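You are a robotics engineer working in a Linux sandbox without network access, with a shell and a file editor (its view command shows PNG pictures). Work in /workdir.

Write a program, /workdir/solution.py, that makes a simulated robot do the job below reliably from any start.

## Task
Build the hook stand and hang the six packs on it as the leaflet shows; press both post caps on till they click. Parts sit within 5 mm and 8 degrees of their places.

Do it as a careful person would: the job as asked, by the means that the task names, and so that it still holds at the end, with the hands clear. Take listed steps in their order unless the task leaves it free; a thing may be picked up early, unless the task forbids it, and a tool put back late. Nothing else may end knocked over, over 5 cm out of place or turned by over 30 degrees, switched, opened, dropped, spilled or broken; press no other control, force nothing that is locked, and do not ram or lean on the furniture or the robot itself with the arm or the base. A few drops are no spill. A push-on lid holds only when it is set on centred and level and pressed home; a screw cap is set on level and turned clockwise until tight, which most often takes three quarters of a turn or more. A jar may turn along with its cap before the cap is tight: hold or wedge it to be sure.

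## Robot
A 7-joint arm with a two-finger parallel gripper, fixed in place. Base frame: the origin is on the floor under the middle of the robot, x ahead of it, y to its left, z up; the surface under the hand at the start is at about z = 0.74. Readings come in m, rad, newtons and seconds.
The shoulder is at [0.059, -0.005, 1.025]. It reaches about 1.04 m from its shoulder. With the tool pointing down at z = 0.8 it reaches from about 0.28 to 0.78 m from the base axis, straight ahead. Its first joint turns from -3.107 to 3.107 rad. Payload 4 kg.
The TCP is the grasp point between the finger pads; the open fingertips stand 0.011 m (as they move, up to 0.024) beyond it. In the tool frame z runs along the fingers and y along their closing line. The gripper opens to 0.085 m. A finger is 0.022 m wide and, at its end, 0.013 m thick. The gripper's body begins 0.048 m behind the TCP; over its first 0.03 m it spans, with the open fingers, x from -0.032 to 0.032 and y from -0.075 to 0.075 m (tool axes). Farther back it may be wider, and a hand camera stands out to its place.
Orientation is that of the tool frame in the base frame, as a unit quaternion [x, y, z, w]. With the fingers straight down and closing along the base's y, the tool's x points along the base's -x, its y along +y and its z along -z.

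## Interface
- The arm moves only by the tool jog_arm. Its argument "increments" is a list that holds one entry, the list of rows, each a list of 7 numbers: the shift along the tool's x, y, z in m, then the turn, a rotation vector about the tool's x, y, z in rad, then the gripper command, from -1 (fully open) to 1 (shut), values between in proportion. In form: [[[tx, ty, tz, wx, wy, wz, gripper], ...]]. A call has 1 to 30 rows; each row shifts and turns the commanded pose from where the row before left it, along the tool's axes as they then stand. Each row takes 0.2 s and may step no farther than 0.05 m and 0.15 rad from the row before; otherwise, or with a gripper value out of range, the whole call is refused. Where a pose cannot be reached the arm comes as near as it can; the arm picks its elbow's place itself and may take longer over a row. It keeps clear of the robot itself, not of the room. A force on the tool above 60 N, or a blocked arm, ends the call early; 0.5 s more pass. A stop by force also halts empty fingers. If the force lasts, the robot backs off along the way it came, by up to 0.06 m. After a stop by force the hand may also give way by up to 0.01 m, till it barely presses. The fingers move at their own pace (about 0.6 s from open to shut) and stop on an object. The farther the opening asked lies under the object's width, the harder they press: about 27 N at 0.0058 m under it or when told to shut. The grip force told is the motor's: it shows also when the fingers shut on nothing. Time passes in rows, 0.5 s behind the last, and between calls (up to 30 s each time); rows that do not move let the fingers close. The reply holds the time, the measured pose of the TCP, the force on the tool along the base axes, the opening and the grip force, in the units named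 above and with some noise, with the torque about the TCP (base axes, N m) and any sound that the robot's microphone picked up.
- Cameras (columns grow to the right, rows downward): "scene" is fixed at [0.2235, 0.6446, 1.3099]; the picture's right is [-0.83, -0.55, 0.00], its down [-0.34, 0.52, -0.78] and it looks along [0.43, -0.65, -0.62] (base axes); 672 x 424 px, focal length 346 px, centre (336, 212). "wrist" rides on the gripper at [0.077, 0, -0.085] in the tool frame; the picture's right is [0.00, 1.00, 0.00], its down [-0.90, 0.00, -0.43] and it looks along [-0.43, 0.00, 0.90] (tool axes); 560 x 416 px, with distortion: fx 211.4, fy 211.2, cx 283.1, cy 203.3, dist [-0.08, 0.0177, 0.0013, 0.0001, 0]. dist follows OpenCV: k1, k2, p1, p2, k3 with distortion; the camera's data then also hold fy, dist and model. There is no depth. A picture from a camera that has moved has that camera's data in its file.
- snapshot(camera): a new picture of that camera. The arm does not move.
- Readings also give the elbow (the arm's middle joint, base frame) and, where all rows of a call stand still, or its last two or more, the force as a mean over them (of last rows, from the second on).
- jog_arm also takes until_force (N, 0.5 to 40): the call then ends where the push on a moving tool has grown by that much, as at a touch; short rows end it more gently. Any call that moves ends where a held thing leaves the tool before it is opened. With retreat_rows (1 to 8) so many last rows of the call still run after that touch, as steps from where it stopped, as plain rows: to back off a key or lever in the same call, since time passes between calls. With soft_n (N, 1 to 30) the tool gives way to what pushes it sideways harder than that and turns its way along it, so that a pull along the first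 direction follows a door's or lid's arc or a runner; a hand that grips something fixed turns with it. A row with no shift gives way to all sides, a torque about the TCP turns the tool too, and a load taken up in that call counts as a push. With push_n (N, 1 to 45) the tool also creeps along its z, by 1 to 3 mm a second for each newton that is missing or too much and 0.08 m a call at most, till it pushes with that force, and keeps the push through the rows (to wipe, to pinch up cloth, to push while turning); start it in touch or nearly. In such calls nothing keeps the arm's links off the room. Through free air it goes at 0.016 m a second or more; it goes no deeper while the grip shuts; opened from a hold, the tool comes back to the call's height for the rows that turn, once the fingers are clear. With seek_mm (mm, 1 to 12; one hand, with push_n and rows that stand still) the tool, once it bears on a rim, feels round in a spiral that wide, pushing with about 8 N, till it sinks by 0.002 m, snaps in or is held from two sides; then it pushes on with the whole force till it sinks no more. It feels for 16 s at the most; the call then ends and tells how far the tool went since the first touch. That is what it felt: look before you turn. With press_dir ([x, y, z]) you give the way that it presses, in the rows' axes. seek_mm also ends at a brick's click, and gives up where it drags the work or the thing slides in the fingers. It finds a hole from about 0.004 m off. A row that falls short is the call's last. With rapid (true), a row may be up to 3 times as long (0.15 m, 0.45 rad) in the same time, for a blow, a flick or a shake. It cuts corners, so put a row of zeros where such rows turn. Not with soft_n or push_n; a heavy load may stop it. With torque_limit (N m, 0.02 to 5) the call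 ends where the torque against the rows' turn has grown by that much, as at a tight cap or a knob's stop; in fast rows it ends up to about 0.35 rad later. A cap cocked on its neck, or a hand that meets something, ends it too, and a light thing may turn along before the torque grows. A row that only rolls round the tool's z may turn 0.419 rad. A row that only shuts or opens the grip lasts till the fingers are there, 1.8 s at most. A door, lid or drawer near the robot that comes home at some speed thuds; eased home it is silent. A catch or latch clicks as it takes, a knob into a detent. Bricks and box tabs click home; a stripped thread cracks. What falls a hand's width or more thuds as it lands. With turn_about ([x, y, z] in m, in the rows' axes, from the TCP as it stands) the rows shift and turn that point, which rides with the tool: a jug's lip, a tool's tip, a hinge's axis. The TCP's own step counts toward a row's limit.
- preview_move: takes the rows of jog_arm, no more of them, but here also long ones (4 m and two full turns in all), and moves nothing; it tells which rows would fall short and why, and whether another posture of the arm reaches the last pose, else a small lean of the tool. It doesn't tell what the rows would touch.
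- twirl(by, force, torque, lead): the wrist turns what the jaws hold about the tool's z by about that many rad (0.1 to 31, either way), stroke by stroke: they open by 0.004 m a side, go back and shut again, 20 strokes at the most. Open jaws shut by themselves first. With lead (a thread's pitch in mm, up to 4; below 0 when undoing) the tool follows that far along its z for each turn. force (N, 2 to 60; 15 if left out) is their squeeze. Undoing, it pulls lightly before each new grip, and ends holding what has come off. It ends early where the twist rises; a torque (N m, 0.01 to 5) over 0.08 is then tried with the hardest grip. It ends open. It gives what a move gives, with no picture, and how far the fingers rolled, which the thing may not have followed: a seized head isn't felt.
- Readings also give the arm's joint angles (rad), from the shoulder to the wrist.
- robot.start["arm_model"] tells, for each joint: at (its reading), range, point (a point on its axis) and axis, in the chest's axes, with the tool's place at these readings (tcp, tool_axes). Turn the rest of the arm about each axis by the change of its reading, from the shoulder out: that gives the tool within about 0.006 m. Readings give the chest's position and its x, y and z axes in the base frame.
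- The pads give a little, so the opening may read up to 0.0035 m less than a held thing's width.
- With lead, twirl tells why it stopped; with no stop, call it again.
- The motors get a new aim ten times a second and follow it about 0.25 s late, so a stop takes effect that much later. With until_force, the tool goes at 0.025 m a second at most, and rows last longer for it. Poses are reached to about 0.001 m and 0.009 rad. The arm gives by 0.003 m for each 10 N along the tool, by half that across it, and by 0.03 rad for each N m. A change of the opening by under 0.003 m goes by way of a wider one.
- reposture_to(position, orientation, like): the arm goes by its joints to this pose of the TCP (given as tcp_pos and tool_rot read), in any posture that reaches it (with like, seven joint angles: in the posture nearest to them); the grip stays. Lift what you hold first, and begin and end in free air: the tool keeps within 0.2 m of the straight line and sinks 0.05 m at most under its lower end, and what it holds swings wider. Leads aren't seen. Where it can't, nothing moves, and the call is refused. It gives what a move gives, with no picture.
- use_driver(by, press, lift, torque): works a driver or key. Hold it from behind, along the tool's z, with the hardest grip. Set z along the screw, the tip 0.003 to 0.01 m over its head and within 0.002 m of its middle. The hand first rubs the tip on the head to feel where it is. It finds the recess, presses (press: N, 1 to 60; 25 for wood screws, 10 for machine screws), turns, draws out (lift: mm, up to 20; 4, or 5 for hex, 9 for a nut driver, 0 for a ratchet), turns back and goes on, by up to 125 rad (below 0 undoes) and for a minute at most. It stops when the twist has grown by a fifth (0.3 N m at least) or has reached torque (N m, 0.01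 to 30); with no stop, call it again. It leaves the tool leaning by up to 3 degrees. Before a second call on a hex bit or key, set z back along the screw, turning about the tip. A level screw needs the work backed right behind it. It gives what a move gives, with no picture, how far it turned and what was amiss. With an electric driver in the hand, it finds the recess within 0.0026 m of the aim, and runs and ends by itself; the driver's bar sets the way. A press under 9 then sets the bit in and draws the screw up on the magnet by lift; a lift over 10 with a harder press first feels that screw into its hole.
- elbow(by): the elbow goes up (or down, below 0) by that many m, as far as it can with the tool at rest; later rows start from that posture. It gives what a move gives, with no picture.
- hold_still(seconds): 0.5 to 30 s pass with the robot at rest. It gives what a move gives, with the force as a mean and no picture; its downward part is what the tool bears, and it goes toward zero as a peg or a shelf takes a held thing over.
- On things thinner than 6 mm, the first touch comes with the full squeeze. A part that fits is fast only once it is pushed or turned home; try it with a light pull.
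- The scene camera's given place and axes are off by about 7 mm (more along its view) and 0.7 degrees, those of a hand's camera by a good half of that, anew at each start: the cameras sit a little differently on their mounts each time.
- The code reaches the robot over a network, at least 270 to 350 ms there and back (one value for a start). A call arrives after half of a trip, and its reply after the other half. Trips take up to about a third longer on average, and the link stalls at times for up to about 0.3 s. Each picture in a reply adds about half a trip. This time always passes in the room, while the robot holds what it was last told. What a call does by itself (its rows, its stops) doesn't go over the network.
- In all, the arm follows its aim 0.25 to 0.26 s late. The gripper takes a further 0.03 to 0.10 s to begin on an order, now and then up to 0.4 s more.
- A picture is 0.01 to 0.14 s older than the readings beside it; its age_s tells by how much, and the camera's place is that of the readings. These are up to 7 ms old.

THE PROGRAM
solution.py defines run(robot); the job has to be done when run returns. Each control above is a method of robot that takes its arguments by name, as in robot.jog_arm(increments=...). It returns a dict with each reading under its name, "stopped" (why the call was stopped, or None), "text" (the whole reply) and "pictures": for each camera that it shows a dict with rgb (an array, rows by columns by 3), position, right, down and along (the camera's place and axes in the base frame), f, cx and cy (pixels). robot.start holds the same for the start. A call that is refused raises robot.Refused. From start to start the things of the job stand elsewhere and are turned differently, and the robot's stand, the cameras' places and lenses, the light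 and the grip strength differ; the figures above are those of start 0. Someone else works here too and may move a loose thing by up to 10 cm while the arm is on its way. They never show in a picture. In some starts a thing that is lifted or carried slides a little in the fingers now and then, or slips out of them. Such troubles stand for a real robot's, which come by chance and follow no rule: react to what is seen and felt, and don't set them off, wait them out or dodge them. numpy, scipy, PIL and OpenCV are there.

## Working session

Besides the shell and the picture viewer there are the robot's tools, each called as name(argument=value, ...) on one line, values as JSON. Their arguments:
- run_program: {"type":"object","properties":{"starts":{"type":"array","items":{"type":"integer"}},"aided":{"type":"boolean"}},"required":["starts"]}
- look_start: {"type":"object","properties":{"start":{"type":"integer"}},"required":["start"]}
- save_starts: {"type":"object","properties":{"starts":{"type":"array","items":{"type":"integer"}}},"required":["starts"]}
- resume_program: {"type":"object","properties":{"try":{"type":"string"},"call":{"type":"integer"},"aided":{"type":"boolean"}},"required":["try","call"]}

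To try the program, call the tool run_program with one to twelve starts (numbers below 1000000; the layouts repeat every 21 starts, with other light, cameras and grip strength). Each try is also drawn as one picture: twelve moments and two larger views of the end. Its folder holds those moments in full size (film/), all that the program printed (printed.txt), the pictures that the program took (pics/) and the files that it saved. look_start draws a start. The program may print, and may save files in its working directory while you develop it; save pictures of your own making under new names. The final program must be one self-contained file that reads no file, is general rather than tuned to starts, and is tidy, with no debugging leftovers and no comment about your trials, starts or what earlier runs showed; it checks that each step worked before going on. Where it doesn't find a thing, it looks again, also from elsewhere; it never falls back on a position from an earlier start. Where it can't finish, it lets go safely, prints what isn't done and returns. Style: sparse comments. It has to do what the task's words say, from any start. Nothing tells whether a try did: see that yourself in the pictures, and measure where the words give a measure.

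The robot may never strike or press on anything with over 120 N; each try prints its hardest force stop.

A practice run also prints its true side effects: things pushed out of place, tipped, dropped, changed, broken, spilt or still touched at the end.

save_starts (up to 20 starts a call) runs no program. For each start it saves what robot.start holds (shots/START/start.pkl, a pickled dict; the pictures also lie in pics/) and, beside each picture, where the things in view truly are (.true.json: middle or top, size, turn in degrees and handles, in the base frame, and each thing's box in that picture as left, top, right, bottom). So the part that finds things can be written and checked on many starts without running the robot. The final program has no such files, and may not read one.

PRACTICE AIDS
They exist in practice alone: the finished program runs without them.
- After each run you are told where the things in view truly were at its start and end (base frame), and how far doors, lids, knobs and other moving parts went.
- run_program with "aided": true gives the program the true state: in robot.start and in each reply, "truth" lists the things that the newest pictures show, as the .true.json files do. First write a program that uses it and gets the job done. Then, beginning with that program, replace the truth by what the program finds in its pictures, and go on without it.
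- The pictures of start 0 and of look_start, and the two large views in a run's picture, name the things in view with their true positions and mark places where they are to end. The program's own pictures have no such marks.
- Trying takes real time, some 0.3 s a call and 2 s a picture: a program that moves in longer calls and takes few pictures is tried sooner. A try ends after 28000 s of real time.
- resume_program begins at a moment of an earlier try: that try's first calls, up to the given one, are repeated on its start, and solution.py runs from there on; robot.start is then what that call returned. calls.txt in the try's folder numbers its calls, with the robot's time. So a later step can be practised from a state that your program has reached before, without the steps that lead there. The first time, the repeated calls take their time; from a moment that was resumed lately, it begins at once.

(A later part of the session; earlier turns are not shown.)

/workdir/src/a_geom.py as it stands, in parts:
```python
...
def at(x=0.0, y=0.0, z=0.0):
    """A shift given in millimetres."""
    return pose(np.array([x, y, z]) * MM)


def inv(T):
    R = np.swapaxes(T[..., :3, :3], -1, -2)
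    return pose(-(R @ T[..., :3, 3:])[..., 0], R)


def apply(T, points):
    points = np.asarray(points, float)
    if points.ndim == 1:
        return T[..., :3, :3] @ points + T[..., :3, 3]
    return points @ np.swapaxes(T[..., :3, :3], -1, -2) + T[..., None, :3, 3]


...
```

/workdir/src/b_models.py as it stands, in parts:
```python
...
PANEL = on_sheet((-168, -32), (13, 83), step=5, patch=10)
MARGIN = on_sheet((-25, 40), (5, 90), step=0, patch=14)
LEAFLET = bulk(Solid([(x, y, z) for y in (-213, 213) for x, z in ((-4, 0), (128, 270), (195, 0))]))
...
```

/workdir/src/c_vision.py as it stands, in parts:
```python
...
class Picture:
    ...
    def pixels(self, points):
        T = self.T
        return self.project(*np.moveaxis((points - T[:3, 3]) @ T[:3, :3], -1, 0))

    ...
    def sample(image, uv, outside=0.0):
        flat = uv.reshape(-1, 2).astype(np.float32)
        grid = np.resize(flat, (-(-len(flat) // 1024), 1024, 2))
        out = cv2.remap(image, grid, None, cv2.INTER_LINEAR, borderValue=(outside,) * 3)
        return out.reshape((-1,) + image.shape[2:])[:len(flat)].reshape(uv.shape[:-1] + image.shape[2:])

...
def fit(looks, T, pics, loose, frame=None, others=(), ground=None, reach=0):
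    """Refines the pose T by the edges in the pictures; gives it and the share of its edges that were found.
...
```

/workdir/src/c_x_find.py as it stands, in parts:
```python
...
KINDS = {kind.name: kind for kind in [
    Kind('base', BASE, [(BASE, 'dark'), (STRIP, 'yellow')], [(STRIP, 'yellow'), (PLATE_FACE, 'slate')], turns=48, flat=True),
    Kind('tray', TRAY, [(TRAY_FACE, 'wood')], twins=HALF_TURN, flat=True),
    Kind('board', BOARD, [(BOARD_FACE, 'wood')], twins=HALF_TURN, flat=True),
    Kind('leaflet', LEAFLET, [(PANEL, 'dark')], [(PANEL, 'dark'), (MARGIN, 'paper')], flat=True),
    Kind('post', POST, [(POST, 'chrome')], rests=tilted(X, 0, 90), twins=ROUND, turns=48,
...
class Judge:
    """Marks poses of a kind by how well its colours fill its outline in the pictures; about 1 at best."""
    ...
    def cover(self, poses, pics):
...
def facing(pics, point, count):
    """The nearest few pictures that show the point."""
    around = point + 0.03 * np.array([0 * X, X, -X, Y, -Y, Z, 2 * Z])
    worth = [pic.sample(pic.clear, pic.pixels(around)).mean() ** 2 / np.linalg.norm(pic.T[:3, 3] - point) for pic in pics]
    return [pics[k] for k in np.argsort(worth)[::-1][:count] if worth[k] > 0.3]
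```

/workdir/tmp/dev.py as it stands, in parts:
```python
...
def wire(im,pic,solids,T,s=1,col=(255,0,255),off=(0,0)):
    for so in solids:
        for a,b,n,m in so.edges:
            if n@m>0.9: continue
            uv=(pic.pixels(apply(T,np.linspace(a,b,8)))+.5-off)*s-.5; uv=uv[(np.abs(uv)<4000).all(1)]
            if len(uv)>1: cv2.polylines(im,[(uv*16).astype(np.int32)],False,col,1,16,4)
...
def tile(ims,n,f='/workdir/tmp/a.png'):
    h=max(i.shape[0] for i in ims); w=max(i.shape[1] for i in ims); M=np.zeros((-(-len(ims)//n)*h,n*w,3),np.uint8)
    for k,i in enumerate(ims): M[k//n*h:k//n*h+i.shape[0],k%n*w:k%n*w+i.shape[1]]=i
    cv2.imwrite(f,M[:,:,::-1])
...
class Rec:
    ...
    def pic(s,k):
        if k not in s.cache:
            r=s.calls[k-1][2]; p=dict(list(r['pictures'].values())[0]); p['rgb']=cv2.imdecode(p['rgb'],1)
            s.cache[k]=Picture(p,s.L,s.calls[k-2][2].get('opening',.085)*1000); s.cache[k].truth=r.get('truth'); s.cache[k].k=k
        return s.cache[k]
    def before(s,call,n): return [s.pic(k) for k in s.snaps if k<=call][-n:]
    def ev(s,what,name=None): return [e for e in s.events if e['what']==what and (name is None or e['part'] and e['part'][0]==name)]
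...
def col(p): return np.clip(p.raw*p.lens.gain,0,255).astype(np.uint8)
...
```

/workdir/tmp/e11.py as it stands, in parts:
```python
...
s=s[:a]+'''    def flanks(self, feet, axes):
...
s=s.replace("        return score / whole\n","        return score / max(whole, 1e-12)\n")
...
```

```bash
cd /workdir && sed -n '70,140p' tmp/dev.py; cat tmp/ed.py; sed -n '/STAGED rod c/,$p' runs/027_start199/log.txt | cut -c1-190 | head -40
```

```text
note=lambda *a,**k:None
class Rec:
    def __init__(s,run):
        s.d=pickle.loads(b''.join(open(f,'rb').read() for f in sorted(glob.glob(f'/workdir/runs/{run}/rec*.p[ak]*')))); s.calls,s.events=s.d['calls'],s.d['events']
        for f in glob.glob(f'/workdir/runs/{run}/pics*.bin'):
            with open(f,'rb') as h, contextlib.suppress(EOFError):
                while True: k,p=pickle.load(h); s.calls[k][2]['pictures']=p
        s.snaps=[k+1 for k,c in enumerate(s.calls) if c[0]=='snapshot']; s.L=Lens(); s.cache={}
        e=s.events[-1]; s.L.fix,s.L.gain=e['fix'],e['gain']
    def pic(s,k):
        if k not in s.cache:
            r=s.calls[k-1][2]; p=dict(list(r['pictures'].values())[0]); p['rgb']=cv2.imdecode(p['rgb'],1)
            s.cache[k]=Picture(p,s.L,s.calls[k-2][2].get('opening',.085)*1000); s.cache[k].truth=r.get('truth'); s.cache[k].k=k
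        return s.cache[k]
    def before(s,call,n): return [s.pic(k) for k in s.snaps if k<=call][-n:]
    def ev(s,what,name=None): return [e for e in s.events if e['what']==what and (name is None or e['part'] and e['part'][0]==name)]
    def th(s,pics=None): return things(dict(truth=[],data=[dict(truth=p.truth or []) for p in pics or [s.pic(k) for k in s.snaps[:16]]]))
def col(p): return np.clip(p.raw*p.lens.gain,0,255).astype(np.uint8)
def restore(R,e):
    class F: start=R.d['start']; Refused=RuntimeError
    j=Job(F); j.arm.lens=R.L; R.L.fix,R.L.gain=e['fix'],e['gain']
    j.top=e.get("top",e["stand"]); j.stand,j.tray,j.board,j.leaflet=e['stand'],e['tray'],e['board'],e['leaflet']; j.set_fixtures()
    for name,T,s,h,*l in e['parts']:
        p=Part(KINDS[name],T,last=l[0] if l else None); j.parts.append(p)
        if s is not None: p.slot=j.slots[s]; p.slot.part=p; p.slot.done=True
        if h: j.held=p; j.arm.load=e['load'] if e['load'] is None else (p.kind.body,e['load'])
    j.arm.T,j.arm.q=e['T'],np.array(e['q']); j.arm.opening=[c[2]['opening'] for c in R.calls[:e['call']] if 'opening' in c[2]][-1]*1000
    return j
def calls(R,a,b,F=np.eye(4)):
    for k in range(a,b+1):
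        n,kw,r=R.calls[k-1]
        if 'tcp_pos' not in r: print(k,n,r.get('refused','')); continue
        T=inv(F)@pose(r['tcp_pos'],Rotation.from_quat(r['tool_rot']).as_matrix())
        print(k,n[:6],len(kw['increments'][0]) if 'increments' in kw else '',{a:b for a,b in kw.items() if a not in('increments','position','orientation','like','press_dir','seconds')} or '',f"{r['time_s']:.0f}s",(T[:3,3]*1000).round(1),'z',T[:3,2].round(2),'x',T[:3,0].round(2),'F',r['contact_force'],'op',round(r['opening']*1000,1),(r['stopped'] or '')[:40],r.get('heard') or '')
def tr(R,k,name):
    return [(np.round(np.array(t['centre'])*1000).tolist(),t['tilt'],t['yaw']) for t in R.calls[k-1][2].get('truth') or [] if t['name']==NAME[name]]
def sub(p,a,b):
    p='/workdir/src/'+p+'.py' if '/' not in p else p
    s=open(p).read(); assert s.count(a)==1,(p,a,s.count(a)); open(p,'w').write(s.replace(a,b))
521 1155s c78 w14 STAGED rod c -15.60 0.86 
534 1178s c78 w14 lean 0.55 [0.1 36.1 171.9] 
534 1178s c79 w14 sight hook 0.63 0.96 1.10 [0.0 0.2 -0.0 18.9 -3.1 1.0]  <err -1.3,-1.6,-0.5 t5/5>
534 1178s c79 w14 sight blue 0.76 0.81 13.65 [-0.7 2.1 0.1 23.9 19.9 -236.2]  <err -1.0,-1.1,0.1 t2/2>
543 1201s c80 w15 stand 0.86 0.93 [0.584 0.623 0.007 -0.013 0.020 0.493] 
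543 1201s c80 w15 lean 0.56 [-0.3 36.5 171.8] 
543 1201s c80 w15 sight hook 0.59 1.05 1.02 [0.5 0.0 0.1 17.5 -0.2 3.3]  <err -1.4,-1.5,-0.3 t5/5>
543 1201s c81 w15 sight blue 0.77 0.95 14.31 [-0.4 2.0 -0.3 20.9 15.4 -248.5]  <err -1.1,-0.9,0.0 t1/2>
543 1201s c81 w15 sight blue 0.61 1.37 2.78 [0.2 1.4 -0.9 10.2 6.8 -47.0]  <err -0.9,-0.6,0.3 t1/1>
543 1201s c81 w15 sight orange 0.80 1.28 2.10 [1.6 1.3 -1.2 18.1 -28.6 -14.0]  <err -0.3,-0.8,0.1 t2/2>
543 1201s c81 w15 --- the front blue pack 
543 1201s c81 w15 move blue True 
543 1201s c83 w15 plan blue 2.82 0 True 318 0.00 
548 1215s c83 w15 pick blue 0 0.64 [0.2 5.0] [-0.7 1.1 -0.0 20.3 16.7 -248.1]  <err -1.1,-0.9,-0.0 t2/2>
552 1223s c83 w15 grip None 50 53.10 33.90 [0.100 0.300 0.700] [0.1 -0.1 -0.6 -2.0 -0.1 -1.5] 
554 1226s c83 w15 TROUBLE the fingers did not get hold of the part None 
555 1227s c83 w15 review 
564 1246s c84 w15 lean 0.62 [-0.6 36.2 171.8] 
564 1246s c84 w15 sight hook 0.58 1.53 0.84 [0.8 -0.5 -0.3 14.5 -1.3 0.0]  <err -0.7,-1.6,-0.6 t5/5>
564 1246s c84 w15 lean 0.64 [-0.7 36.2 171.8] 
564 1246s c84 w15 sight hook 0.58 1.52 0.82 [0.8 -0.5 -0.3 14.3 -1.3 0.5]  <err -0.7,-1.6,-0.6 t5/5>
564 1246s c84 w15 sight blue 0.75 1.15 1.57 [-0.3 1.8 -0.0 12.7 10.1 -22.0]  <err -0.5,-1.0,0.8 t1/1>
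564 1246s c84 w15 lean 0.64 [-0.7 36.2 171.8] 
564 1246s c85 w15 sight hook 0.58 1.51 0.81 [0.8 -0.5 -0.3 14.1 -1.2 0.3]  <err -0.7,-1.6,-0.6 t5/5>
564 1246s c85 w15 sight blue 0.57 0.82 15.19 [-0.9 1.2 0.4 11.2 33.0 -262.8]  <err -0.1,-0.6,0.3 t2/2>
572 1264s c85 w15 stand 0.84 1.23 [0.382 0.978 0.008 -0.014 0.017 1.179] 
572 1264s c85 w15 lean 0.59 [-0.2 36.1 171.7] 
572 1264s c86 w15 sight hook 0.60 1.20 1.12 [0.6 -0.2 -0.0 18.9 -5.0 -0.5]  <err -0.8,-1.5,-0.6 t5/5>
572 1264s c86 w15 sight blue 0.62 1.24 13.93 [-0.5 2.4 0.3 23.7 20.2 -241.2]  <err -0.9,-0.8,0.1 t2/2>
580 1283s c87 w16 lean 0.64 [0.2 36.2 171.7] 
580 1283s c87 w16 sight hook 0.57 1.04 0.64 [-0.0 -0.1 -0.5 10.2 -0.4 -4.7]  <err -1.0,-1.1,-0.6 t5/5>
580 1283s c87 w16 lean 0.65 [0.3 36.2 171.7] 
580 1283s c87 w16 sight hook 0.57 1.00 0.69 [0.0 -0.1 -0.4 10.6 -1.0 -5.5]  <err -1.0,-1.1,-0.6 t5/5>
580 1283s c87 w16 sight orange 0.79 0.98 1.28 [0.1 1.0 -0.3 10.5 -18.0 -8.1]  <err -1.0,-1.3,0.5 t1/2>
587 1299s c88 w16 lean 0.66 [0.6 36.2 171.7] 
587 1299s c88 w16 sight hook 0.55 1.42 0.62 [-0.9 -0.0 -0.4 10.2 0.3 -3.5]  <err -0.9,-1.0,-0.5 t5/5>
587 1299s c88 w16 lean 0.66 [0.6 36.3 171.7] 
587 1299s c88 w16 sight hook 0.55 1.41 0.63 [-0.9 -0.0 -0.4 10.6 0.5 -2.8]  <err -0.9,-1.0,-0.5 t5/5>
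587 1299s c88 w16 sight green 0.77 1.32 0.81 [-0.8 1.4 -0.6 9.3 1.6 10.4]  <err -0.3,-1.2,0.2 t1/1>
587 1299s c88 w16 --- the front blue pack 
```

View /workdir/runs/027_start198/film.png

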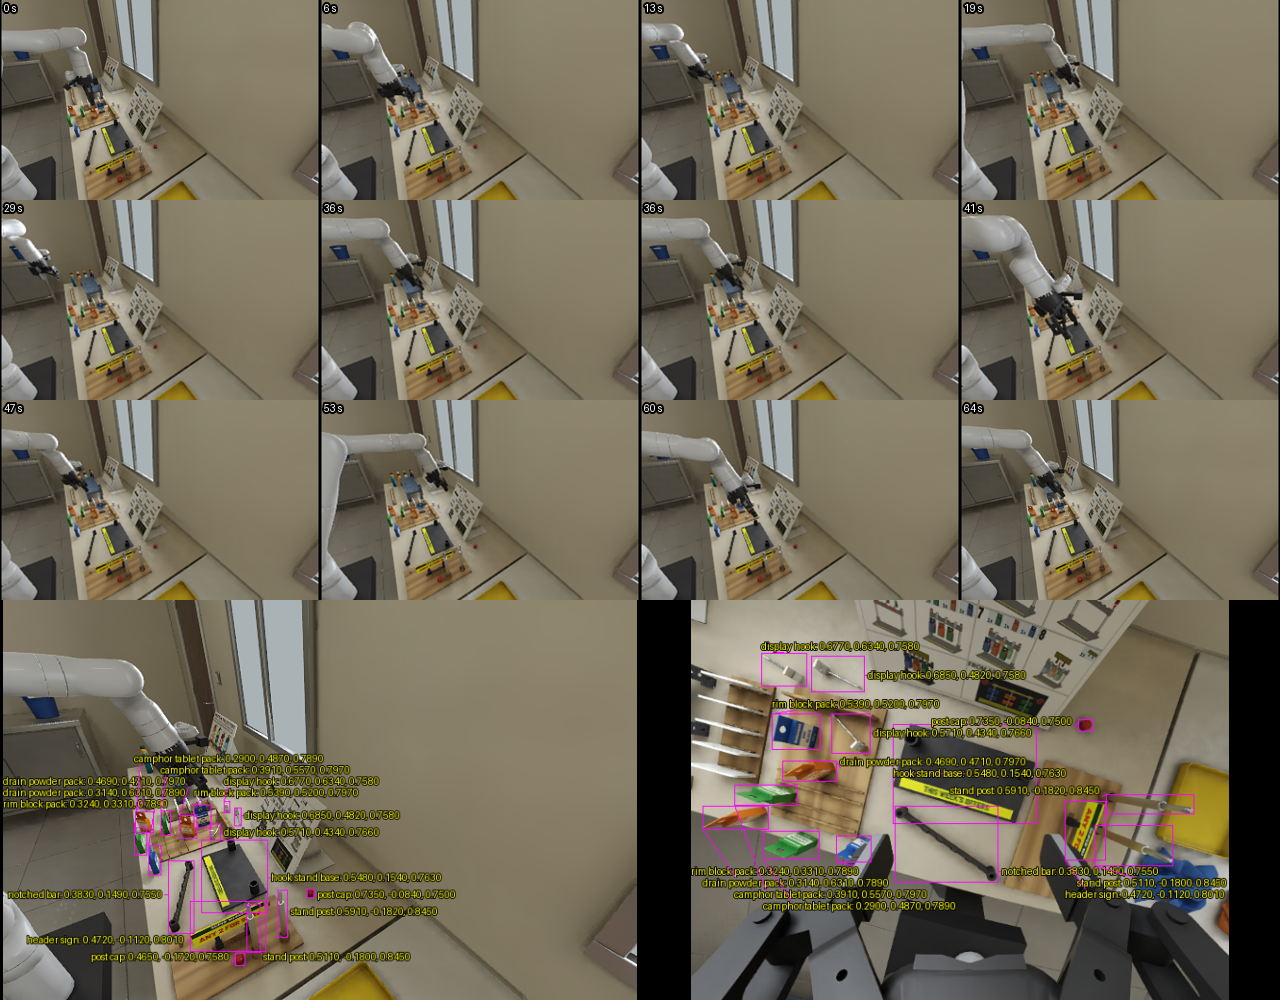

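```bash
cd /workdir && sed -n 1,200p src/c_x_find.py
```

```text
# ---------------------------------------------------------------- finding things

def tilted(axis, *degrees):
    return [rot(axis, d * DEG) for d in degrees]


class Kind:
    """A sort of thing: its body, its outlines and coloured areas, and the ways in which it may rest."""

    def __init__(self, name, body, edges, areas=None, rests=(np.eye(4),), twins=(), turns=24, flat=False, spots=None):
        self.name, self.body, self.edges, self.rests, self.flat = name, body, edges, rests, flat
        self.twins = np.array([np.eye(4), *twins])
        self.some_twins = self.twins[::len(self.twins) // 8 or 1]
        self.areas = []
        for shape, colour in areas or edges:
            shown = np.nonzero(shape.tint > 0)[0]
            some = shown[::len(shown) // 130 + 1]
            self.areas.append((shape.skin[some], shape.skin_area[some] * shape.tint[some, None] * len(shown) / len(some), colour))
        self.resting = self._resting(rests, turns)
        self.arms = np.linalg.norm(np.cross((body.corners - body.centre)[:, None], np.eye(3)), axis=2).max(0)
        size = np.ptp(body.corners, axis=0)
        self.length = np.eye(3)[size.argmax()] * (size.max() > 1.8 * np.median(size))
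        middle = pose(edges[0][0].centre)
        flips = middle @ rot(X, np.arange(1 + (name in ('post', 'bar', 'cap', 'sign'))) * np.pi) @ inv(middle)
        self.mistaken = flips[:, None] @ pose(np.outer([0, *range(-78, 79, 6)], self.length) * MM)
        self.loose = (8, 8, 0.1, 0.02, 0.02, 3) if flat else (4, 4, 4, *np.clip(6 * MM / self.arms / DEG, 2, 12))
        self.spots = self.areas[0][0][::len(self.areas[0][0]) // 20 + 1] if spots is None else np.array(spots) * MM

    def aligned(self, T, like):
        """Of the poses that look the same as T, the one nearest to like."""
        if len(self.twins) > 2:
            return pose(T[:3, 3], axes_from(T[:3, 2], like[:3, 0]))
        return min((T @ twin for twin in self.twins), key=lambda A: apart(A, like)[1])

    def off(self, T, goal):
        """How far the middle of the thing at T is from the goal, and how far it is turned."""
        middle = pose(self.body.centre)
        return apart(self.aligned(T, goal) @ middle, goal @ middle)

    def overlaps(self, A, B):
        return np.mean(self.body.depth(apply(inv(B) @ A, shape_cloud(self.body).points.reshape(-1, 3))).min(1) < 2 * MM) > 0.25

    def _resting(self, rests, turns):
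        poses, ways = [], []
        for (way, rest), lift in itertools.product(enumerate(rests), (0,) if self.flat else (0, 8 * MM)):
            alike = sum(abs((rest @ twin @ inv(rest))[2, 2] - 1) < 1e-6 for twin in self.twins)
            for k in range(-(-turns // alike)):
                T = rot(Z, k * 2 * np.pi / turns) @ rest @ pose(-self.body.centre)
                T[2, 3] += lift - apply(T, self.body.corners)[:, 2].min()
                poses.append(T), ways.append(way)
        return np.array(poses), np.array(ways)


STEEP = 0.55
HALF_TURN = [rot(Z, np.pi)]
ROUND = tilted(Z, *range(15, 360, 15))
KINDS = {kind.name: kind for kind in [
    Kind('base', BASE, [(BASE, 'dark'), (STRIP, 'yellow')], [(STRIP, 'yellow'), (PLATE_FACE, 'slate')], turns=48, flat=True),
    Kind('tray', TRAY, [(TRAY_FACE, 'wood')], twins=HALF_TURN, flat=True),
    Kind('board', BOARD, [(BOARD_FACE, 'wood')], twins=HALF_TURN, flat=True),
    Kind('leaflet', LEAFLET, [(PANEL, 'dark')], [(PANEL, 'dark'), (MARGIN, 'paper')], flat=True),
    Kind('post', POST, [(POST, 'chrome')], rests=tilted(X, 0, 90), twins=ROUND, turns=48,
         spots=[(0, 0, z) for z in range(5, 190, 12)]),
    Kind('bar', BAR, [(BAR, 'dark')], rests=tilted(X, 0, 90, 180), twins=HALF_TURN, turns=72,
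         spots=[(x, 0, z) for x in np.linspace(-128, 128, 11) for z in (8, 20)]),
    Kind('cap', CAP, [(CAP, 'red')], rests=tilted(X, 0, 90, 180), twins=ROUND, turns=8),
    Kind('hook', HOOK, [(HOOK, 'chrome')], turns=48,
         rests=[rot(X, 0.06), rot(X, 0.24) @ rot(Y, np.pi)] + tilted(Y, 90, -90),
         spots=[ROD[0] + s * (ROD[1] - ROD[0]) for s in np.linspace(0.1, 1, 11)] + [(ROD[1] + ROD[2]) / 2]
         + [(x, 0, z) for x in (-5, 5) for z in (22, 36)]),
    Kind('sign', SIGN, [(SIGN_FACE, 'yellow')], None, tilted(X, 0, 90), HALF_TURN, 36),
    *[Kind(colour, PACK, [(PACK, colour)], [(PACK, colour), (PRINT, colour + ' print')],
           tilted(X, 0, 25, 50, 85) + tilted(Y, 90), HALF_TURN, 16)
      for colour in ('blue', 'orange', 'green')]]}


class Judge:
    """Marks poses of a kind by how well its colours fill its outline in the pictures; about 1 at best."""

    def __init__(self, kind, pics, others, floors=()):
        self.kind, self.pics, self.others, self.floors = kind, pics, others, floors
        self.images = {}

    def image(self, pic, colour):
        if (pic, colour) not in self.images:
            self.images[pic, colour] = pic.evidence(colour) * blank_out(pic, self.others)
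        return self.images[pic, colour]

    def cover(self, poses, pics):
        score, whole, centre = np.zeros(len(poses)), 0.0, self.kind.body.centre
        for (points, areas, colour), pic in itertools.product(self.kind.areas, pics):
            rel = inv(pic.T) @ poses
            eye = inv(rel)[:, :3, 3] - centre
            shown = np.maximum(eye @ areas.T - (areas * (points - centre)).sum(1), 0) / (eye ** 2).sum(1, keepdims=True)
            uv = pic.project(*np.swapaxes(rel[:, :3].astype(np.float32) @ np.c_[points, np.ones(len(points))].T.astype(np.float32), 0, 1))
            score += (shown * pic.sample(self.image(pic, colour), uv)).sum(1)
            whole += shown[0] @ (0.05 + pic.sample(np.abs(self.image(pic, colour)), uv[0]))
        return score / max(whole, 1e-12)

    def sheen(self, T, pics):
        """Like cover, for just those faces of a bare metal thing at T that mirror what is above."""
        points, areas, colour = self.kind.areas[0]
        points, areas, score, whole = apply(T, points), areas @ T[:3, :3].T, 0.0, 1e-12
        for pic in pics:
            rays, normals = points - pic.T[:3, 3], unit(areas)
            rising = unit(rays)[:, 2] - 2 * (unit(rays) * normals).sum(1) * normals[:, 2]
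            shown = np.maximum(-(unit(rays) * areas).sum(1), 0) / (rays ** 2).sum(1) * soft(rising, 0, 0.6)
            values = pic.sample(self.image(pic, colour), pic.pixels(points))
            score, whole = score + shown @ values, whole + shown @ (0.05 + np.abs(values))
        return score / whole

    def polish(self, T, pics, spread=1.0):
        """Jiggles the pose T towards the best cover."""
        body, loose = self.kind.body, not self.kind.flat
        shift, spins = max(6 * MM, 0.09 * body.radius), np.clip(0.012 / self.kind.arms, 0.08, 0.3)
        sigma = np.r_[shift, shift, 5 * MM * loose, spins * [loose, loose, 1]] * spread
        T = T @ pose(body.centre)
        for _ in range(7):
            x = RANDOM.normal(size=(80, 6)) * sigma
            x[0] = 0
            poses = pose(T[:3, 3] + x[:, :3], T[:3, :3] @ turn(x[:, 3:])) @ pose(-body.centre)
            sunk = np.maximum(TABLE - 1 * MM - (poses[:, 2, :3] @ body.corners.T).min(1) - poses[:, 2, 3], 0)
            poses[:, 2, 3] += sunk
            x[:, 2] += sunk
            best = x[np.argsort(-self.cover(poses, pics))[:8]]
            step = best.mean(0)
            T = pose(T[:3, 3] + step[:3], T[:3, :3] @ turn(step[3:]))
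            sigma = (0.35 * sigma + 0.5 * np.sqrt(best.var(0) + 0.5 * step ** 2)) * (sigma > 0)
        return T @ pose(-body.centre)

    def ground(self, T, within=15 * MM):
        """The low corners of the thing at T, and how far they are above what lies under them."""
        points = apply(T, self.kind.body.corners)
        gaps = points[:, 2] - TABLE
        for shape, F in self.floors:
            gaps = np.minimum(gaps, (np.abs(apply(inv(F), points)) - shape.solids[0].corners.max(0)).max(1))
        return points[gaps < within], gaps[gaps < within]

    def fit(self, T, pics, reach=0, loose=None, pivot=None):
        kind = self.kind
        frame = T @ pose(kind.body.centre if pivot is None else pivot)
        return fit(kind.edges, T, pics, loose or kind.loose, frame, self.others, None if kind.flat else self.ground, reach)

    def buried(self, T):
        """The share of the thing at T that would be deep inside the others."""
        points = apply(T, shape_cloud(self.kind.body).centres)
        return np.mean(np.any([shape.depth(apply(inv(F), points)).min(1) < -6 * MM for shape, F in self.others], 0))

    def mark(self, T, share, pics):
        """From 0 to 1. A steep post mirrors the bench, so its colour tells nothing; few things lie upside down."""
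        share *= (1 - self.buried(T)) * (0.85 if T[2, 2] < -0.7 else 1)
        if not share or self.kind.name == 'post' and abs(T[2, 2]) > STEEP:
            return 0.7 * share
        if self.kind.name == 'hook':
            return 1.2 * max(share - 0.14, 0) * soft(self.sheen(T, pics), -0.05, 1.4)
        return share * soft(self.cover(T[None], pics)[0], 0.2, 1.1)

    def trim(self, T, pics, **options):
        """The pose that the edges give near T, and its mark."""
        found = [self.fit(T, pics, reach, **options) for reach in (0, 10)]
        return max(((T, self.mark(T, share, pics)) for T, share in found), key=lambda f: f[1])

    def refine(self, poses, pics):
        """The best pose that rough ones lead to, and its mark. It is also tried shifted lengthwise and end for end."""
        poses = np.array([self.polish(T, pics) for T in poses])
        cover = self.cover(poses, pics)
        found = [max((self.trim(T, pics) for T in poses[cover >= cover.max() - 0.12]), key=lambda f: f[1])]
        for flipped, slides in enumerate(found[0][0] @ self.kind.mistaken):
            k = self.cover(slides, pics).argmax()
            if k or flipped:
                found.append(self.trim(slides[k], pics))
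        return max(found, key=lambda f: f[1])

    def shoulder(self, T):
        """How plainly a post at T shows a step where its shoulder would be."""
        axis, steps = apply(T, np.outer(SHOULDER + np.arange(-12, 13), Z) * MM), []
        for pic in self.pics:
            side = unit(np.cross(axis - pic.T[:3, 3], T[:3, 2]))
            uv = pic.pixels(axis + side * np.arange(-6, 7)[:, None, None] * MM)
            strip = pic.sample(pic.contrast(None), uv)
            steps.append(np.abs(strip[:, 2:] - strip[:, :-2]).mean((0, 2)).max() * pic.sample(pic.clear, uv).min())
        return np.sqrt(steps).sum()

    def lengthwise(self, T):
        """Finds the ends of a post that lies along T, and which is which."""
        poses = (T @ self.kind.mistaken).reshape(-1, 4, 4)
        scores = 0.5 * self.cover(poses, self.pics) + [self.fit(A, self.pics)[1] + 0.02 * self.shoulder(A) for A in poses]
        return self.trim(poses[scores.argmax()], self.pics)

    def about_rod(self, T, props):
        """Poses, with their marks, in which a hook could rest on the props (shape, pose) with its rod along that of T."""
        middle, cloud = pose((ROD[0] + ROD[1]) / 2 * MM), shape_cloud(HOOK)
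        poses = T @ middle @ np.array([flip @ roll @ at(y=y) for flip in tilted(Z, 0, 180) for roll in tilted(Y, *range(0, 360, 30))
                                       for y in range(-36, 37, 4)]) @ inv(middle)
        poses, chosen = poses[(gap(cloud, poses, props) > -6 * MM) & upheld(cloud, HOOK_WEIGHT, poses, props)], []
        for A in poses[np.argsort(-self.cover(np.r_[T[None], poses], self.pics)[1:])]:
            chosen += [A] * all(np.any(np.greater(self.kind.off(A, B), (6 * MM, 0.6))) for B in chosen)
        return [self.trim(A, self.pics) for A in chosen[:10]]
```

```bash
cd /workdir && sed -n 200,390p src/c_x_find.py; grep -n -i "leaflet\|PANEL" src/b_models.py; grep -h "fixtures" runs/0[12][0-9]_start*/log.txt | awk '{print $NF}' | sort -n | tr '\n' ' '
```

```text
        return [self.trim(A, self.pics) for A in chosen[:10]]

    def hollow(self, T):
        """How plainly a cap at T shows the hole in its foot; below 0 if the foot is seen to be closed."""
        score = 0.0
        for pic in self.pics:
            square = unit(T[:3, 3] - pic.T[:3, 3]) @ T[:3, 2]
            middle, rim = (pic.sample(pic.contrast(None), pic.pixels(apply(T @ np.array(ROUND), X * r * MM)))[..., 0] for r in (2.5, 8.5))
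            score += square * (square > 0.4) * (0.7 - np.percentile(middle, 25) / (np.median(rim) + 1))
        return score

    def open_end(self, T):
        """Finds which end of a cap that stands or lies along T is the open one."""
        found = [(self.hollow(A), *self.trim(A, self.pics)) for A in T @ self.kind.mistaken[:, 0]]
        return max(found, key=lambda f: f[0] + 3 * f[2])[1:]

    def flanks(self, feet, axes):
        """How plainly the two edges show of a post that rises from each of the feet along its axis."""
        score = 0
        for pic in self.pics:
            side = unit(np.cross(feet - pic.T[:3, 3], axes)) * MM
            for height in range(30, POST_LENGTH, 14):
                offsets = np.array([-2, 2, -2, 2]) + np.array([-1, -1, 1, 1]) * (8 if height < SHOULDER else 5)
                uv = pic.pixels(feet + axes * height * MM + side * offsets[:, None, None])
                colours = pic.sample(pic.contrast(None), uv)
                steps = np.minimum(np.abs(colours[::2] - colours[1::2]).mean(2), 16) * pic.sample(pic.clear, uv).min(0)
                score = score + np.sqrt(steps.prod(0))
        for shape, T in self.others:
            score *= np.minimum(*(shape.depth(apply(inv(T), feet + axes * height)).min(1) for height in (0.06, 0.13))) > 4 * MM
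        return score

    def crossings(self):
        """Feet and axes of the posts whose edges could be a straight line from each of the last two pictures."""
        a, b = self.pics[-2:]
        ends = [a.lines()[:, None], b.lines()[None]]
        normals = np.broadcast_arrays(*(unit(np.cross(rays[..., 0, :], rays[..., 1, :])) for rays in ends))
        axes = np.cross(*normals)
        steep = np.abs(axes[..., 2]) > 0.15
        planes, axes = np.stack([*normals, np.broadcast_to(Z, axes.shape)], -2)[steep], unit(axes * axes[..., 2:])[steep]
        levels = np.c_[planes[:, 0] @ a.T[:3, 3], planes[:, 1] @ b.T[:3, 3], np.full(len(planes), TABLE + 6 * MM)]
        feet = np.linalg.solve(planes, (levels + np.array([[[s, t, 0]] for s in (-8, 8) for t in (-8, 8)]) * MM)[..., None])[..., 0]
        near = axes[:, 2] > 0.3
        for pic, rays in zip((a, b), ends):
            ray = np.broadcast_to(rays.mean(-2), normals[0].shape)[steep]
            across = np.cross(ray, np.cross(axes, ray))
            near &= np.abs(((pic.T[:3, 3] - feet[0]) * across).sum(1) / (axes * across).sum(1) - 0.1) < 0.1
        return feet[:, near].reshape(-1, 3), np.tile(axes[near], (4, 1))

    def standing(self, area):
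        """The best pose in the area of a post that stands on end or leans, and its mark. Only its edges tell of it."""
        score = self.flanks(area.points(1) + Z * 4 * MM, Z).reshape(area.size)
        poses = [pose(area.point(i, j, 4 * MM)) for i, j in peaks(score, 3, 0)[:6]]
        feet, axes = self.crossings() if len(self.pics) > 1 else np.zeros((2, 0, 3))
        for count in (300, 100, 50, 50) if len(feet) else ():
            best = np.argsort(-self.flanks(feet, axes))[:count]
            jolts = RANDOM.normal(size=(2, 12, len(best), 3)) * (2, 2, 0) * MM * np.linspace(0, 1.5, 12)[:, None, None]
            feet, axes = (feet[best] + jolts[0]).reshape(-1, 3), unit(axes[best] + (jolts[1] - jolts[0]) / 0.19).reshape(-1, 3)
        for k in np.argsort(-self.flanks(feet, axes))[:200] if len(feet) else ():
            T = pose(feet[k], axes_from(axes[k], X))
            poses += [T] * all(self.kind.off(T, other)[0] > 10 * MM for other in poses)
        found = [self.trim(T, self.pics) for T in poses[:12] if area.holds(T[:3, 3])]
        return max(found, key=lambda f: f[1], default=(area.F, 0.0))

    def near(self, point, yaw=np.eye(4), ways=3):
        """The best pose of a thing that rests on about that point in one of its usual ways, and its mark."""
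        pics = facing(self.pics, point + Z * 0.02, 5)
        if not pics:
            return pose(point), 0.0
        poses, rests = self.kind.resting
        shifts = np.r_[[0 * X], rot(Z, np.arange(6) * np.pi / 3)[:, :3, 0], 2 * rot(Z, np.arange(6) * np.pi / 3 + 0.5)[:, :3, 0]]
        shifts = shifts[:max(1, 2000 // len(poses))] * 0.16 * self.kind.body.radius
        poses = pose((shifts + point)[:, None]) @ yaw @ poses
        poses, rests = poses.reshape(-1, 4, 4), np.tile(rests, len(shifts))
        cover = self.cover(poses, pics)
        if cover.max() < -0.25:
            return poses[0], 0.0
        order = np.argsort(-cover)
        firsts = order[np.sort(np.unique(rests[order], return_index=True)[1])[:ways]]
        return self.refine(poses[firsts[cover[firsts] >= cover.max() - 0.25]], pics)

    def propped(self, point, props):
        """Like near, for a thing that leans in any way on the props (shape, pose)."""
        def best(poses, count, sunk):
            poses = poses[np.argsort(-self.cover(poses, pics))[:20 * count]]
            return poses[np.argsort(gap(shape_cloud(body), poses, props) < -sunk, kind='stable')[:count]]

        pics, body = facing(self.pics, point + Z * 0.02, 4), self.kind.body
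        if not pics:
            return pose(point), 0.0
        poses = pose(R=Rotation.random(4000, RANDOM).as_matrix()) @ pose(-body.centre)
        x = RANDOM.normal(size=(len(poses), 3)) * 0.3 * body.radius
        x[:, 2] = np.abs(x[:, 2]) / 3 - apply(poses, body.corners)[..., 2].min(1)
        poses = np.array([self.polish(T, pics, 2) for T in best(pose(point + x) @ poses, 12, 8 * MM)])
        T, mark = self.refine(best(poses, 4, 8 * MM), pics)
        return T, mark * (1 if gap(shape_cloud(body), T[None], props)[0] > -4 * MM else 0.5)

    def spots(self, area, count):
        """Places in the area where the kind's colour shows, the likeliest first."""
        kind = self.kind
        images = [np.dstack([self.image(pic, kind.areas[0][2]), pic.clear * blank_out(pic, self.others)]) for pic in self.pics]
        levels, rim = {}, int(kind.body.radius / area.cell) + 2
        best = np.full(area.size, -np.inf, np.float32)
        for T in kind.resting[0]:
            total = np.zeros(area.size, np.float32)
            for x, y, z in apply(T, kind.spots):
                h, i, j = np.abs(HEIGHTS - z).argmin(), rim + round(x / area.cell), rim + round(y / area.cell)
                if h not in levels:
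                    level = area.level(HEIGHTS[h], self.pics, images, self.floors)
                    levels[h] = np.pad(cv2.GaussianBlur(level, (0, 0), 0.7), rim, constant_values=-0.5)
                total += levels[h][i:i + area.size[0], j:j + area.size[1]]
            np.maximum(best, total / len(kind.spots), out=best)
        best = cv2.GaussianBlur(best, (0, 0), 0.06 * kind.body.radius / area.cell) if kind.areas[0][2] != 'chrome' else best
        reach = int(np.clip(kind.body.radius * 0.4, 0.01, 0.03) / area.cell)
        return [area.point(i, j) for i, j in peaks(best, reach, -0.65)[:count]]

    def search(self, area, tries, count=1, props=()):
        """Things of the kind in the area as (pose, mark), the surest first; it ends at count sure ones."""
        found, kept = [self.standing(area)] if self.kind.name == 'post' else [], []
        for point in self.spots(area, tries):
            found.append(self.near(point, pose(R=area.F[:3, :3])))
            if props and found[-1][1] < 0.5:
                found.append(self.propped(point, props))
            kept = []
            for T, mark in sorted(found, key=lambda f: -f[1]):
                if area.holds(apply(T, self.kind.body.centre)) and not any(self.kind.overlaps(T, other) for other, _ in kept):
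                    kept.append((T, mark))
            if sum(mark > 0.45 for _, mark in kept) >= count:
                break
        return kept


def peaks(image, reach, least):
    """The cells that are higher than all within reach, the highest first."""
    cells = np.argwhere((image == ndimage.maximum_filter(image, 2 * reach + 1)) & (image > least))
    return cells[np.argsort(-image[tuple(cells.T)])]


def blank_out(pic, things):
    """0 where the things (shape, pose) show in the picture, 1 elsewhere."""
    mask = np.ones(pic.raw.shape[:2], np.float32)
    for shape, T in things:
        for solid in shape.solids:
            uv = pic.pixels(apply(T, solid.outline))
            uv = uv[np.abs(uv).max(1) < 2000]
            if len(uv) > 2:
                outline = cv2.convexHull(uv.round().astype(np.int32))
                cv2.fillConvexPoly(mask, outline, 0)
                cv2.polylines(mask, [outline], True, 0, 2)
    return mask


class Area:
    """A level rectangle, x by y in the frame F, as a grid of cells."""

    def __init__(self, F, x, y, cell=3 * MM):
        self.F, self.cell, (self.corner, self.far) = F, cell, np.array([x, y]).T
        self.size = tuple(int(np.ceil((b - a) / cell / 8)) * 8 for a, b in (x, y))

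    def holds(self, point):
        p = apply(inv(self.F), point)[:2]
        return bool(((p > self.corner) & (p < self.far)).all())

    def point(self, i, j, height=0.0):
        x, y, z = np.broadcast_arrays(self.corner[0] + i * self.cell, self.corner[1] + j * self.cell, height)
        return np.stack([x, y, z], -1) @ self.F[:3, :3].T + self.F[:3, 3]

    def points(self, every):
        return self.point(*np.mgrid[:self.size[0]:every, :self.size[1]:every].reshape(2, -1))

    def level(self, height, pics, images, hiders):
        """The mean of what the images (value, weight) show at that height over each cell; near pictures count more."""
        sums = np.array([-0.5, 0.5])
        coarse = self.point(*np.mgrid[-4.5:self.size[0] + 4:8, -4.5:self.size[1] + 4:8], height)
        for pic, image in zip(pics, images):
            near = 1 / np.linalg.norm(coarse - pic.T[:3, 3], axis=2, keepdims=True)
            for shape, T in hiders:
                hidden = shape.blocks(apply(inv(T), pic.T[:3, 3]), apply(inv(T), coarse.reshape(-1, 3)), short=10 * MM)
                near[hidden.reshape(near.shape)] = 0
            maps = cv2.resize(np.dstack([pic.pixels(coarse), near]).astype(np.float32), None, fx=8, fy=8)[8:-8, 8:-8]
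            sums = sums + maps[..., 2:] * cv2.remap(image, np.ascontiguousarray(maps[..., :2]), None, cv2.INTER_LINEAR)
        return sums[..., 0] / sums[..., 1]


HEIGHTS = np.array([4, 9, 14, 20, 27, 36, 47, 60, 75, 92, 120, 160, 210]) * MM


def facing(pics, point, count):
    """The nearest few pictures that show the point."""
    around = point + 0.03 * np.array([0 * X, X, -X, Y, -Y, Z, 2 * Z])
    worth = [pic.sample(pic.clear, pic.pixels(around)).mean() ** 2 / np.linalg.norm(pic.T[:3, 3] - point) for pic in pics]
    return [pics[k] for k in np.argsort(worth)[::-1][:count] if worth[k] > 0.3]
167:PANEL = on_sheet((-168, -32), (13, 83), step=5, patch=10)
169:LEAFLET = bulk(Solid([(x, y, z) for y in (-213, 213) for x, z in ((-4, 0), (128, 270), (195, 0))]))
0.14 0.15 0.16 0.39 0.40 0.42 0.44 0.46 0.47 0.49 0.49 0.49 0.49 0.49 0.49 0.50 0.50 0.52 0.52 0.57 0.59 0.59 0.59 0.66 0.67 0.69 0.72 0.73 0.73 0.74 0.74 0.76 0.79 0.80 0.80 0.82 0.82 0.83 0.84 0.85 0.85 0.85 0.85 0.86 0.86 0.86 0.87 0.87 0.87 0.87 0.87 0.87 0.87 0.87 0.88 0.88 0.88 0.88 0.88 0.88 0.88 0.88 0.88 0.89 0.89 0.89 0.89 0.89 0.89 0.89 0.89 0.89 0.90 0.90 0.90 0.90 0.90 0.90 0.90 0.90 0.90 0.91 0.91 0.91 0.91 0.91 0.91 0.91 0.91 0.91 0.91 0.91 0.91 0.92 0.92 0.92 0.92 0.92 0.92 0.92 0.92 0.92 0.92 0.92 0.92 0.92 0.93 0.93 0.93 0.93 0.93 0.93 0.93 0.94 0.94 0.94 0.94 0.94 0.94 0.94 0.94 0.95 0.95 0.95 
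```

```bash
cd /workdir && sed -n 158,172p src/b_models.py && grep -n "def evidence" -A42 src/c_vision.py && cat > tmp/t130.py <<'E'
exec(open('/workdir/tmp/dev.py').read())
R=Rec('027_start198'); e=R.events[-1]; pics=[R.pic(k) for k in R.snaps][:10]
print(R.L.gain, apply(inv(e['tray']),e['leaflet'][:3,3])*1000)
near=facing(pics,apply(e['tray']@at(210,-300),PANEL.centre),6)
ims=[]
for p in near:
    im=col(p).copy(); wire(im,p,PANEL.solids,e['leaflet']); wire(im,p,LEAFLET.solids,e['leaflet'],col=(0,255,0)); ims.append(im)
tile(ims,3)
E
export OMP_NUM_THREADS=1 OPENBLAS_NUM_THREADS=1; python3 tmp/t130.py
```

```text
HOLDERS = [at(x, -62, 8) for x in (40, 120)]
BOARD = bulk(box(160, 100, (0, 8)), box(62, (2, 8), (8, 34)), *[upright(x, 70, (8, 34), 5) for x in (-128, 128)],
             *[upright(x, -62, (8, 34), 13) for x in (40, 120)])


def on_sheet(y, up, **options):
    return Shape([Solid([(0.45 * s + d, v, 0.893 * s) for v in y for s in up for d in (0, 0.5)])], **options)


PANEL = on_sheet((-168, -32), (13, 83), step=5, patch=10)
MARGIN = on_sheet((-25, 40), (5, 90), step=0, patch=14)
LEAFLET = bulk(Solid([(x, y, z) for y in (-213, 213) for x, z in ((-4, 0), (128, 270), (195, 0))]))
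GROUND = bulk(box(3000, 3000, (-100, 0)))


92:    def evidence(self, colour):
93-        """From 1 where a pixel has the colour to -1 where it has not; 0 where something may stand in front."""
94-        match = self.chrome() if colour == 'chrome' else self.match(colour)
95-        own = colour.split()[0]
96-        if own != colour:
97-            width = int(np.clip(self.focal[0] * 0.012 / (self.T[2, 3] - TABLE - 0.03), 3, 30)) * 2 + 1
98-            match = np.maximum(cv2.morphologyEx(match, cv2.MORPH_CLOSE, np.ones((width, width), np.uint8)), 0.4 * self.match('paper'))
99-        front = self.match(*[c for c in VIVID + ('dark',) * (own in ('wood', 'paper')) if c != own])
100-        front = cv2.dilate(front, np.ones((3, 3))) * (1 - match * (colour in VIVID))
101-        return (2 * match - 1) * self.clear * (1 - front)
102-
103-    def pixels(self, points):
104-        T = self.T
105-        return self.project(*np.moveaxis((points - T[:3, 3]) @ T[:3, :3], -1, 0))
106-
107-    def project(self, x, y, z):
108-        scale = 1 / np.maximum(z, 1e-3)
109-        x, y = x * scale, y * scale
110-        rr = np.minimum(x * x + y * y, 9)
111-        k1, k2, p1, p2, k3, fx, fy, cx, cy = np.r_[self.dist, self.focal, self.middle].tolist()
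112-        gain = 1 + rr * (k1 + rr * (k2 + rr * k3)) + 2 * (p1 * y + p2 * x)
113-        uv = np.stack([(x * gain + p2 * rr) * fx + cx, (y * gain + p1 * rr) * fy + cy], -1)
114-        uv[rr >= 9] = -1e4
115-        return uv
116-
117-    def rays(self, uv):
118-        flat = cv2.undistortPointsIter((np.reshape(uv, (-1, 1, 2)) - self.middle) / self.focal, np.eye(3), self.dist,
119-                                       None, None, (3, 20, 1e-8))[:, 0]
120-        return unit(np.c_[flat, np.ones(len(flat))])
121-
122-    def lines(self):
123-        """The longest straight edges, each as the rays to its two ends."""
124-        found = [cv2.createLineSegmentDetector().detect(channel)[0] for channel in cv2.split(self.raw)[::2]]
125-        ends = np.concatenate([np.zeros((1, 1, 4)) + (0, 0, 1, 1)] + [some for some in found if some is not None]).reshape(-1, 2, 2)
126-        ends = ends[np.argsort(-np.linalg.norm(ends[:, 0] - ends[:, 1], axis=1))[:400]]
127-        return self.rays(ends).reshape(-1, 2, 3) @ self.T[:3, :3].T
128-
129-    @staticmethod
130-    def sample(image, uv, outside=0.0):
131-        flat = uv.reshape(-1, 2).astype(np.float32)
132-        grid = np.resize(flat, (-(-len(flat) // 1024), 1024, 2))
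133-        out = cv2.remap(image, grid, None, cv2.INTER_LINEAR, borderValue=(outside,) * 3)
134-        return out.reshape((-1,) + image.shape[2:])[:len(flat)].reshape(uv.shape[:-1] + image.shape[2:])
[1.036 1.025 1.021] [ 223.142 -269.849    0.003]
```

View /workdir/tmp/a.png

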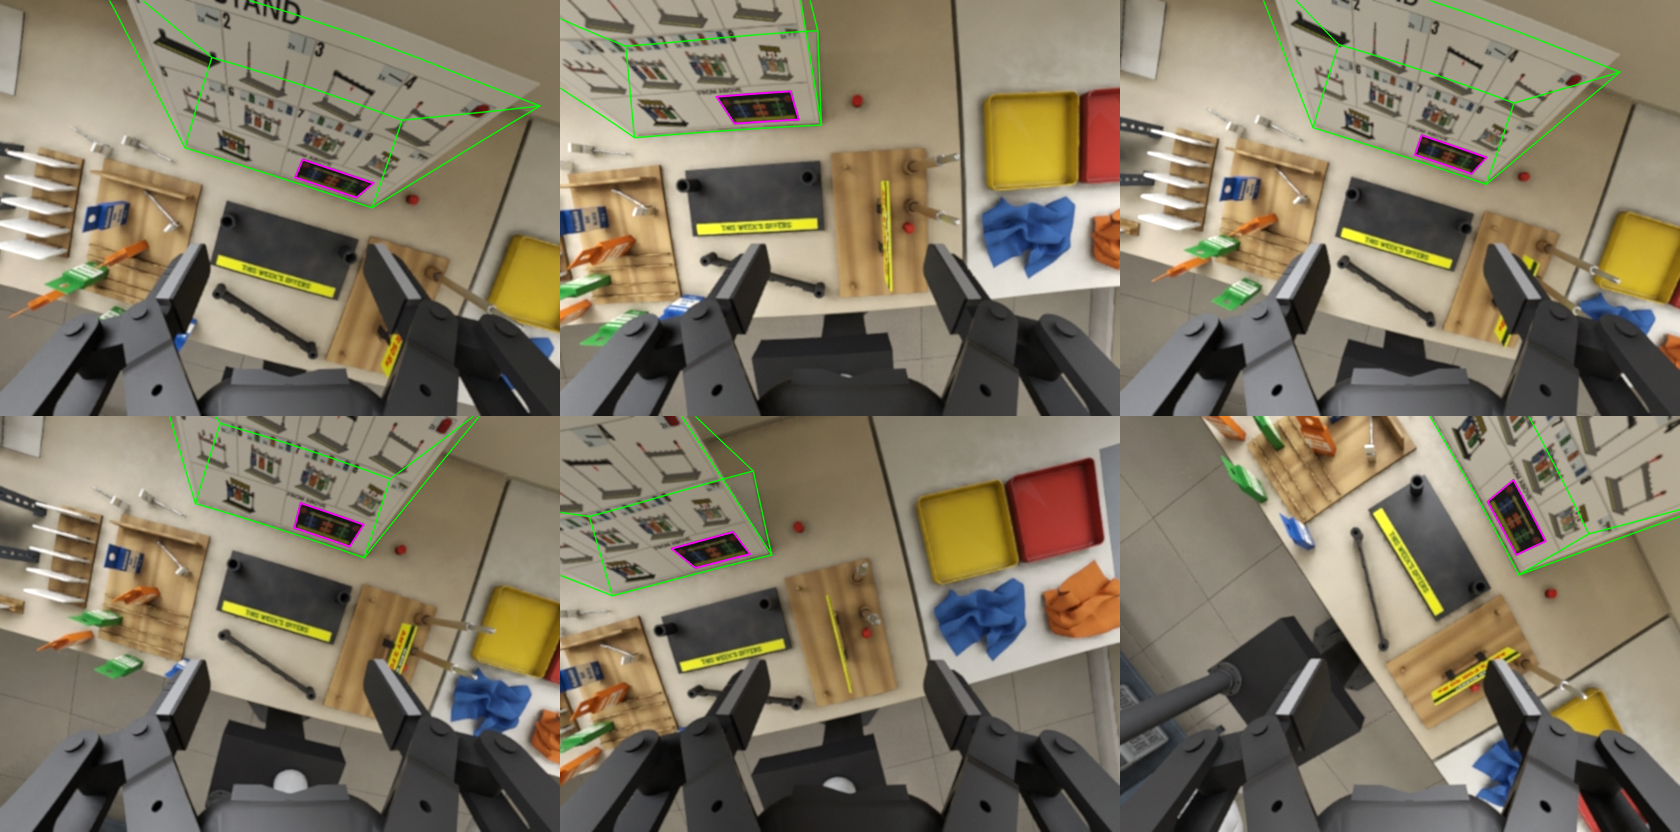

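```bash
cd /workdir && sed -n 45,91p src/c_vision.py && cat > tmp/t130.py <<'E'
exec(open('/workdir/tmp/dev.py').read())
import re
runs=['027_start198']+[os.path.basename(os.path.dirname(f)) for f in glob.glob('/workdir/runs/0[12][0-9]_start*/log.txt') if any(float(l.split()[-1])<.53 for l in open(f) if ' fixtures ' in l)][:9]
for run in runs:
    try: R=Rec(run)
    except Exception as x: print(run,'no rec'); continue
    e=R.ev('fixtures')[-1]; R.L.fix,R.L.gain=e['fix'],e['gain']; pics=R.before(e['call'],10)
    near=facing(pics,apply(e['tray']@at(210,-300),PANEL.centre),6); j=Judge(KINDS['leaflet'],pics,[])
    T,share=j.fit(e['leaflet'],near)
    vals=[np.median(np.concatenate([p.sample(col(p).astype(np.float32),p.pixels(apply(T,s.skin))) for p in near[:3]]),0) for s in (PANEL,MARGIN)]
    wrong=[j.fit(e['leaflet']@at(x,y),near)[1] for x,y in ((0,60),(0,150),(-50,0),(40,40),(0,250))]
    print(run,round(share,2),j.cover(T[None],near),vals,np.round(wrong,2))
E
export OMP_NUM_THREADS=1 OPENBLAS_NUM_THREADS=1; python3 tmp/t130.py
```

```text
class Lens:
    """What is learnt about the hand camera: how it really sits, its colour gains and what the fingers hide."""

    def __init__(self):
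        self.fix, self.gain, self.hidden = np.eye(4), np.ones(3, np.float32), {}


class Picture:
    def __init__(self, data, lens, opening=85.0):
        self.raw, self.lens, self.opening = np.ascontiguousarray(data['rgb'], np.uint8), lens, opening
        self.given = pose(data['position'], axes_from(data['along'], np.array(data['right'])))
        self.focal = np.array([data['f'], data.get('fy', data['f'])])
        self.middle = np.array([data['cx'], data['cy']])
        self.dist = np.array(data.get('dist', np.zeros(5)), float)

    @property
    def T(self):
        return self.given @ self.lens.fix

    @property
    def tool(self):
        return self.given @ inv(MOUNT)

    def channels(self, blur):
        return cv2.split(cv2.GaussianBlur(self.raw * self.lens.gain, (0, 0), blur))

    @functools.lru_cache(12)
    def contrast(self, colour):
        rgb = self.raw * self.lens.gain
        return CONTRAST[colour](*cv2.split(rgb)) if colour else rgb

    @functools.lru_cache(120)
    def shows(self, colour):
        return np.uint8(255 * MATCH[colour](*self.channels(0.6)))

    def match(self, *colours):
        return np.maximum.reduce([self.shows(colour) for colour in colours]) / np.float32(255)

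    def chrome(self):
        """Bare metal mirrors the ceiling, so it shows as narrow streaks that are bluer than the bench."""
        r, g, b = self.channels(0.7)
        blue = (b + 8) / (0.6 * r + 0.4 * g + 8)
        width = int(np.clip(self.focal[0] * 0.011 / (self.T[2, 3] - TABLE), 4, 20)) * 2 + 1
        around, dim = (cv2.morphologyEx(v, cv2.MORPH_OPEN, np.ones((width, width), np.uint8)) for v in (blue, g))
        on_bench = soft(blue - around, 0.03 + 0.3 * np.maximum(0.86 - around, 0), 0.04) * soft(blue, 0.72, 0.1)
        return np.maximum(on_bench * soft(g, 95, 30), soft(g / (dim + 10), 1.45, 0.3) * soft(blue, 0.92, 0.06) * soft(g, 85, 30))

027_start198 0.93 [-0.162] [array([47.5  , 44.47 , 30.062], dtype=float32), array([168.312, 160.25 , 143.885], dtype=float32)] [0.36 0.22 0.12 0.19 0.37]
011_start111 0.58 [0.591] [array([69.758, 68.708, 50.041], dtype=float32), array([207.   , 204.5  , 199.154], dtype=float32)] [0.24 0.1  0.18 0.14 0.13]
011_start112 no rec
011_start120 0.58 [0.77] [array([54.151, 56.731, 40.675], dtype=float32), array([216.785, 217.005, 214.07 ], dtype=float32)] [0.27 0.19 0.1  0.23 0.26]
014_start107 no rec
012_start112 no rec
012_start106 no rec
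014_start114 no rec
010_start10 0.45 [0.786] [array([60.332, 59.169, 43.453], dtype=float32), array([207.722, 203.439, 196.73 ], dtype=float32)] [0.17 0.1  0.09 0.13 0.21]
012_start123 no rec
```

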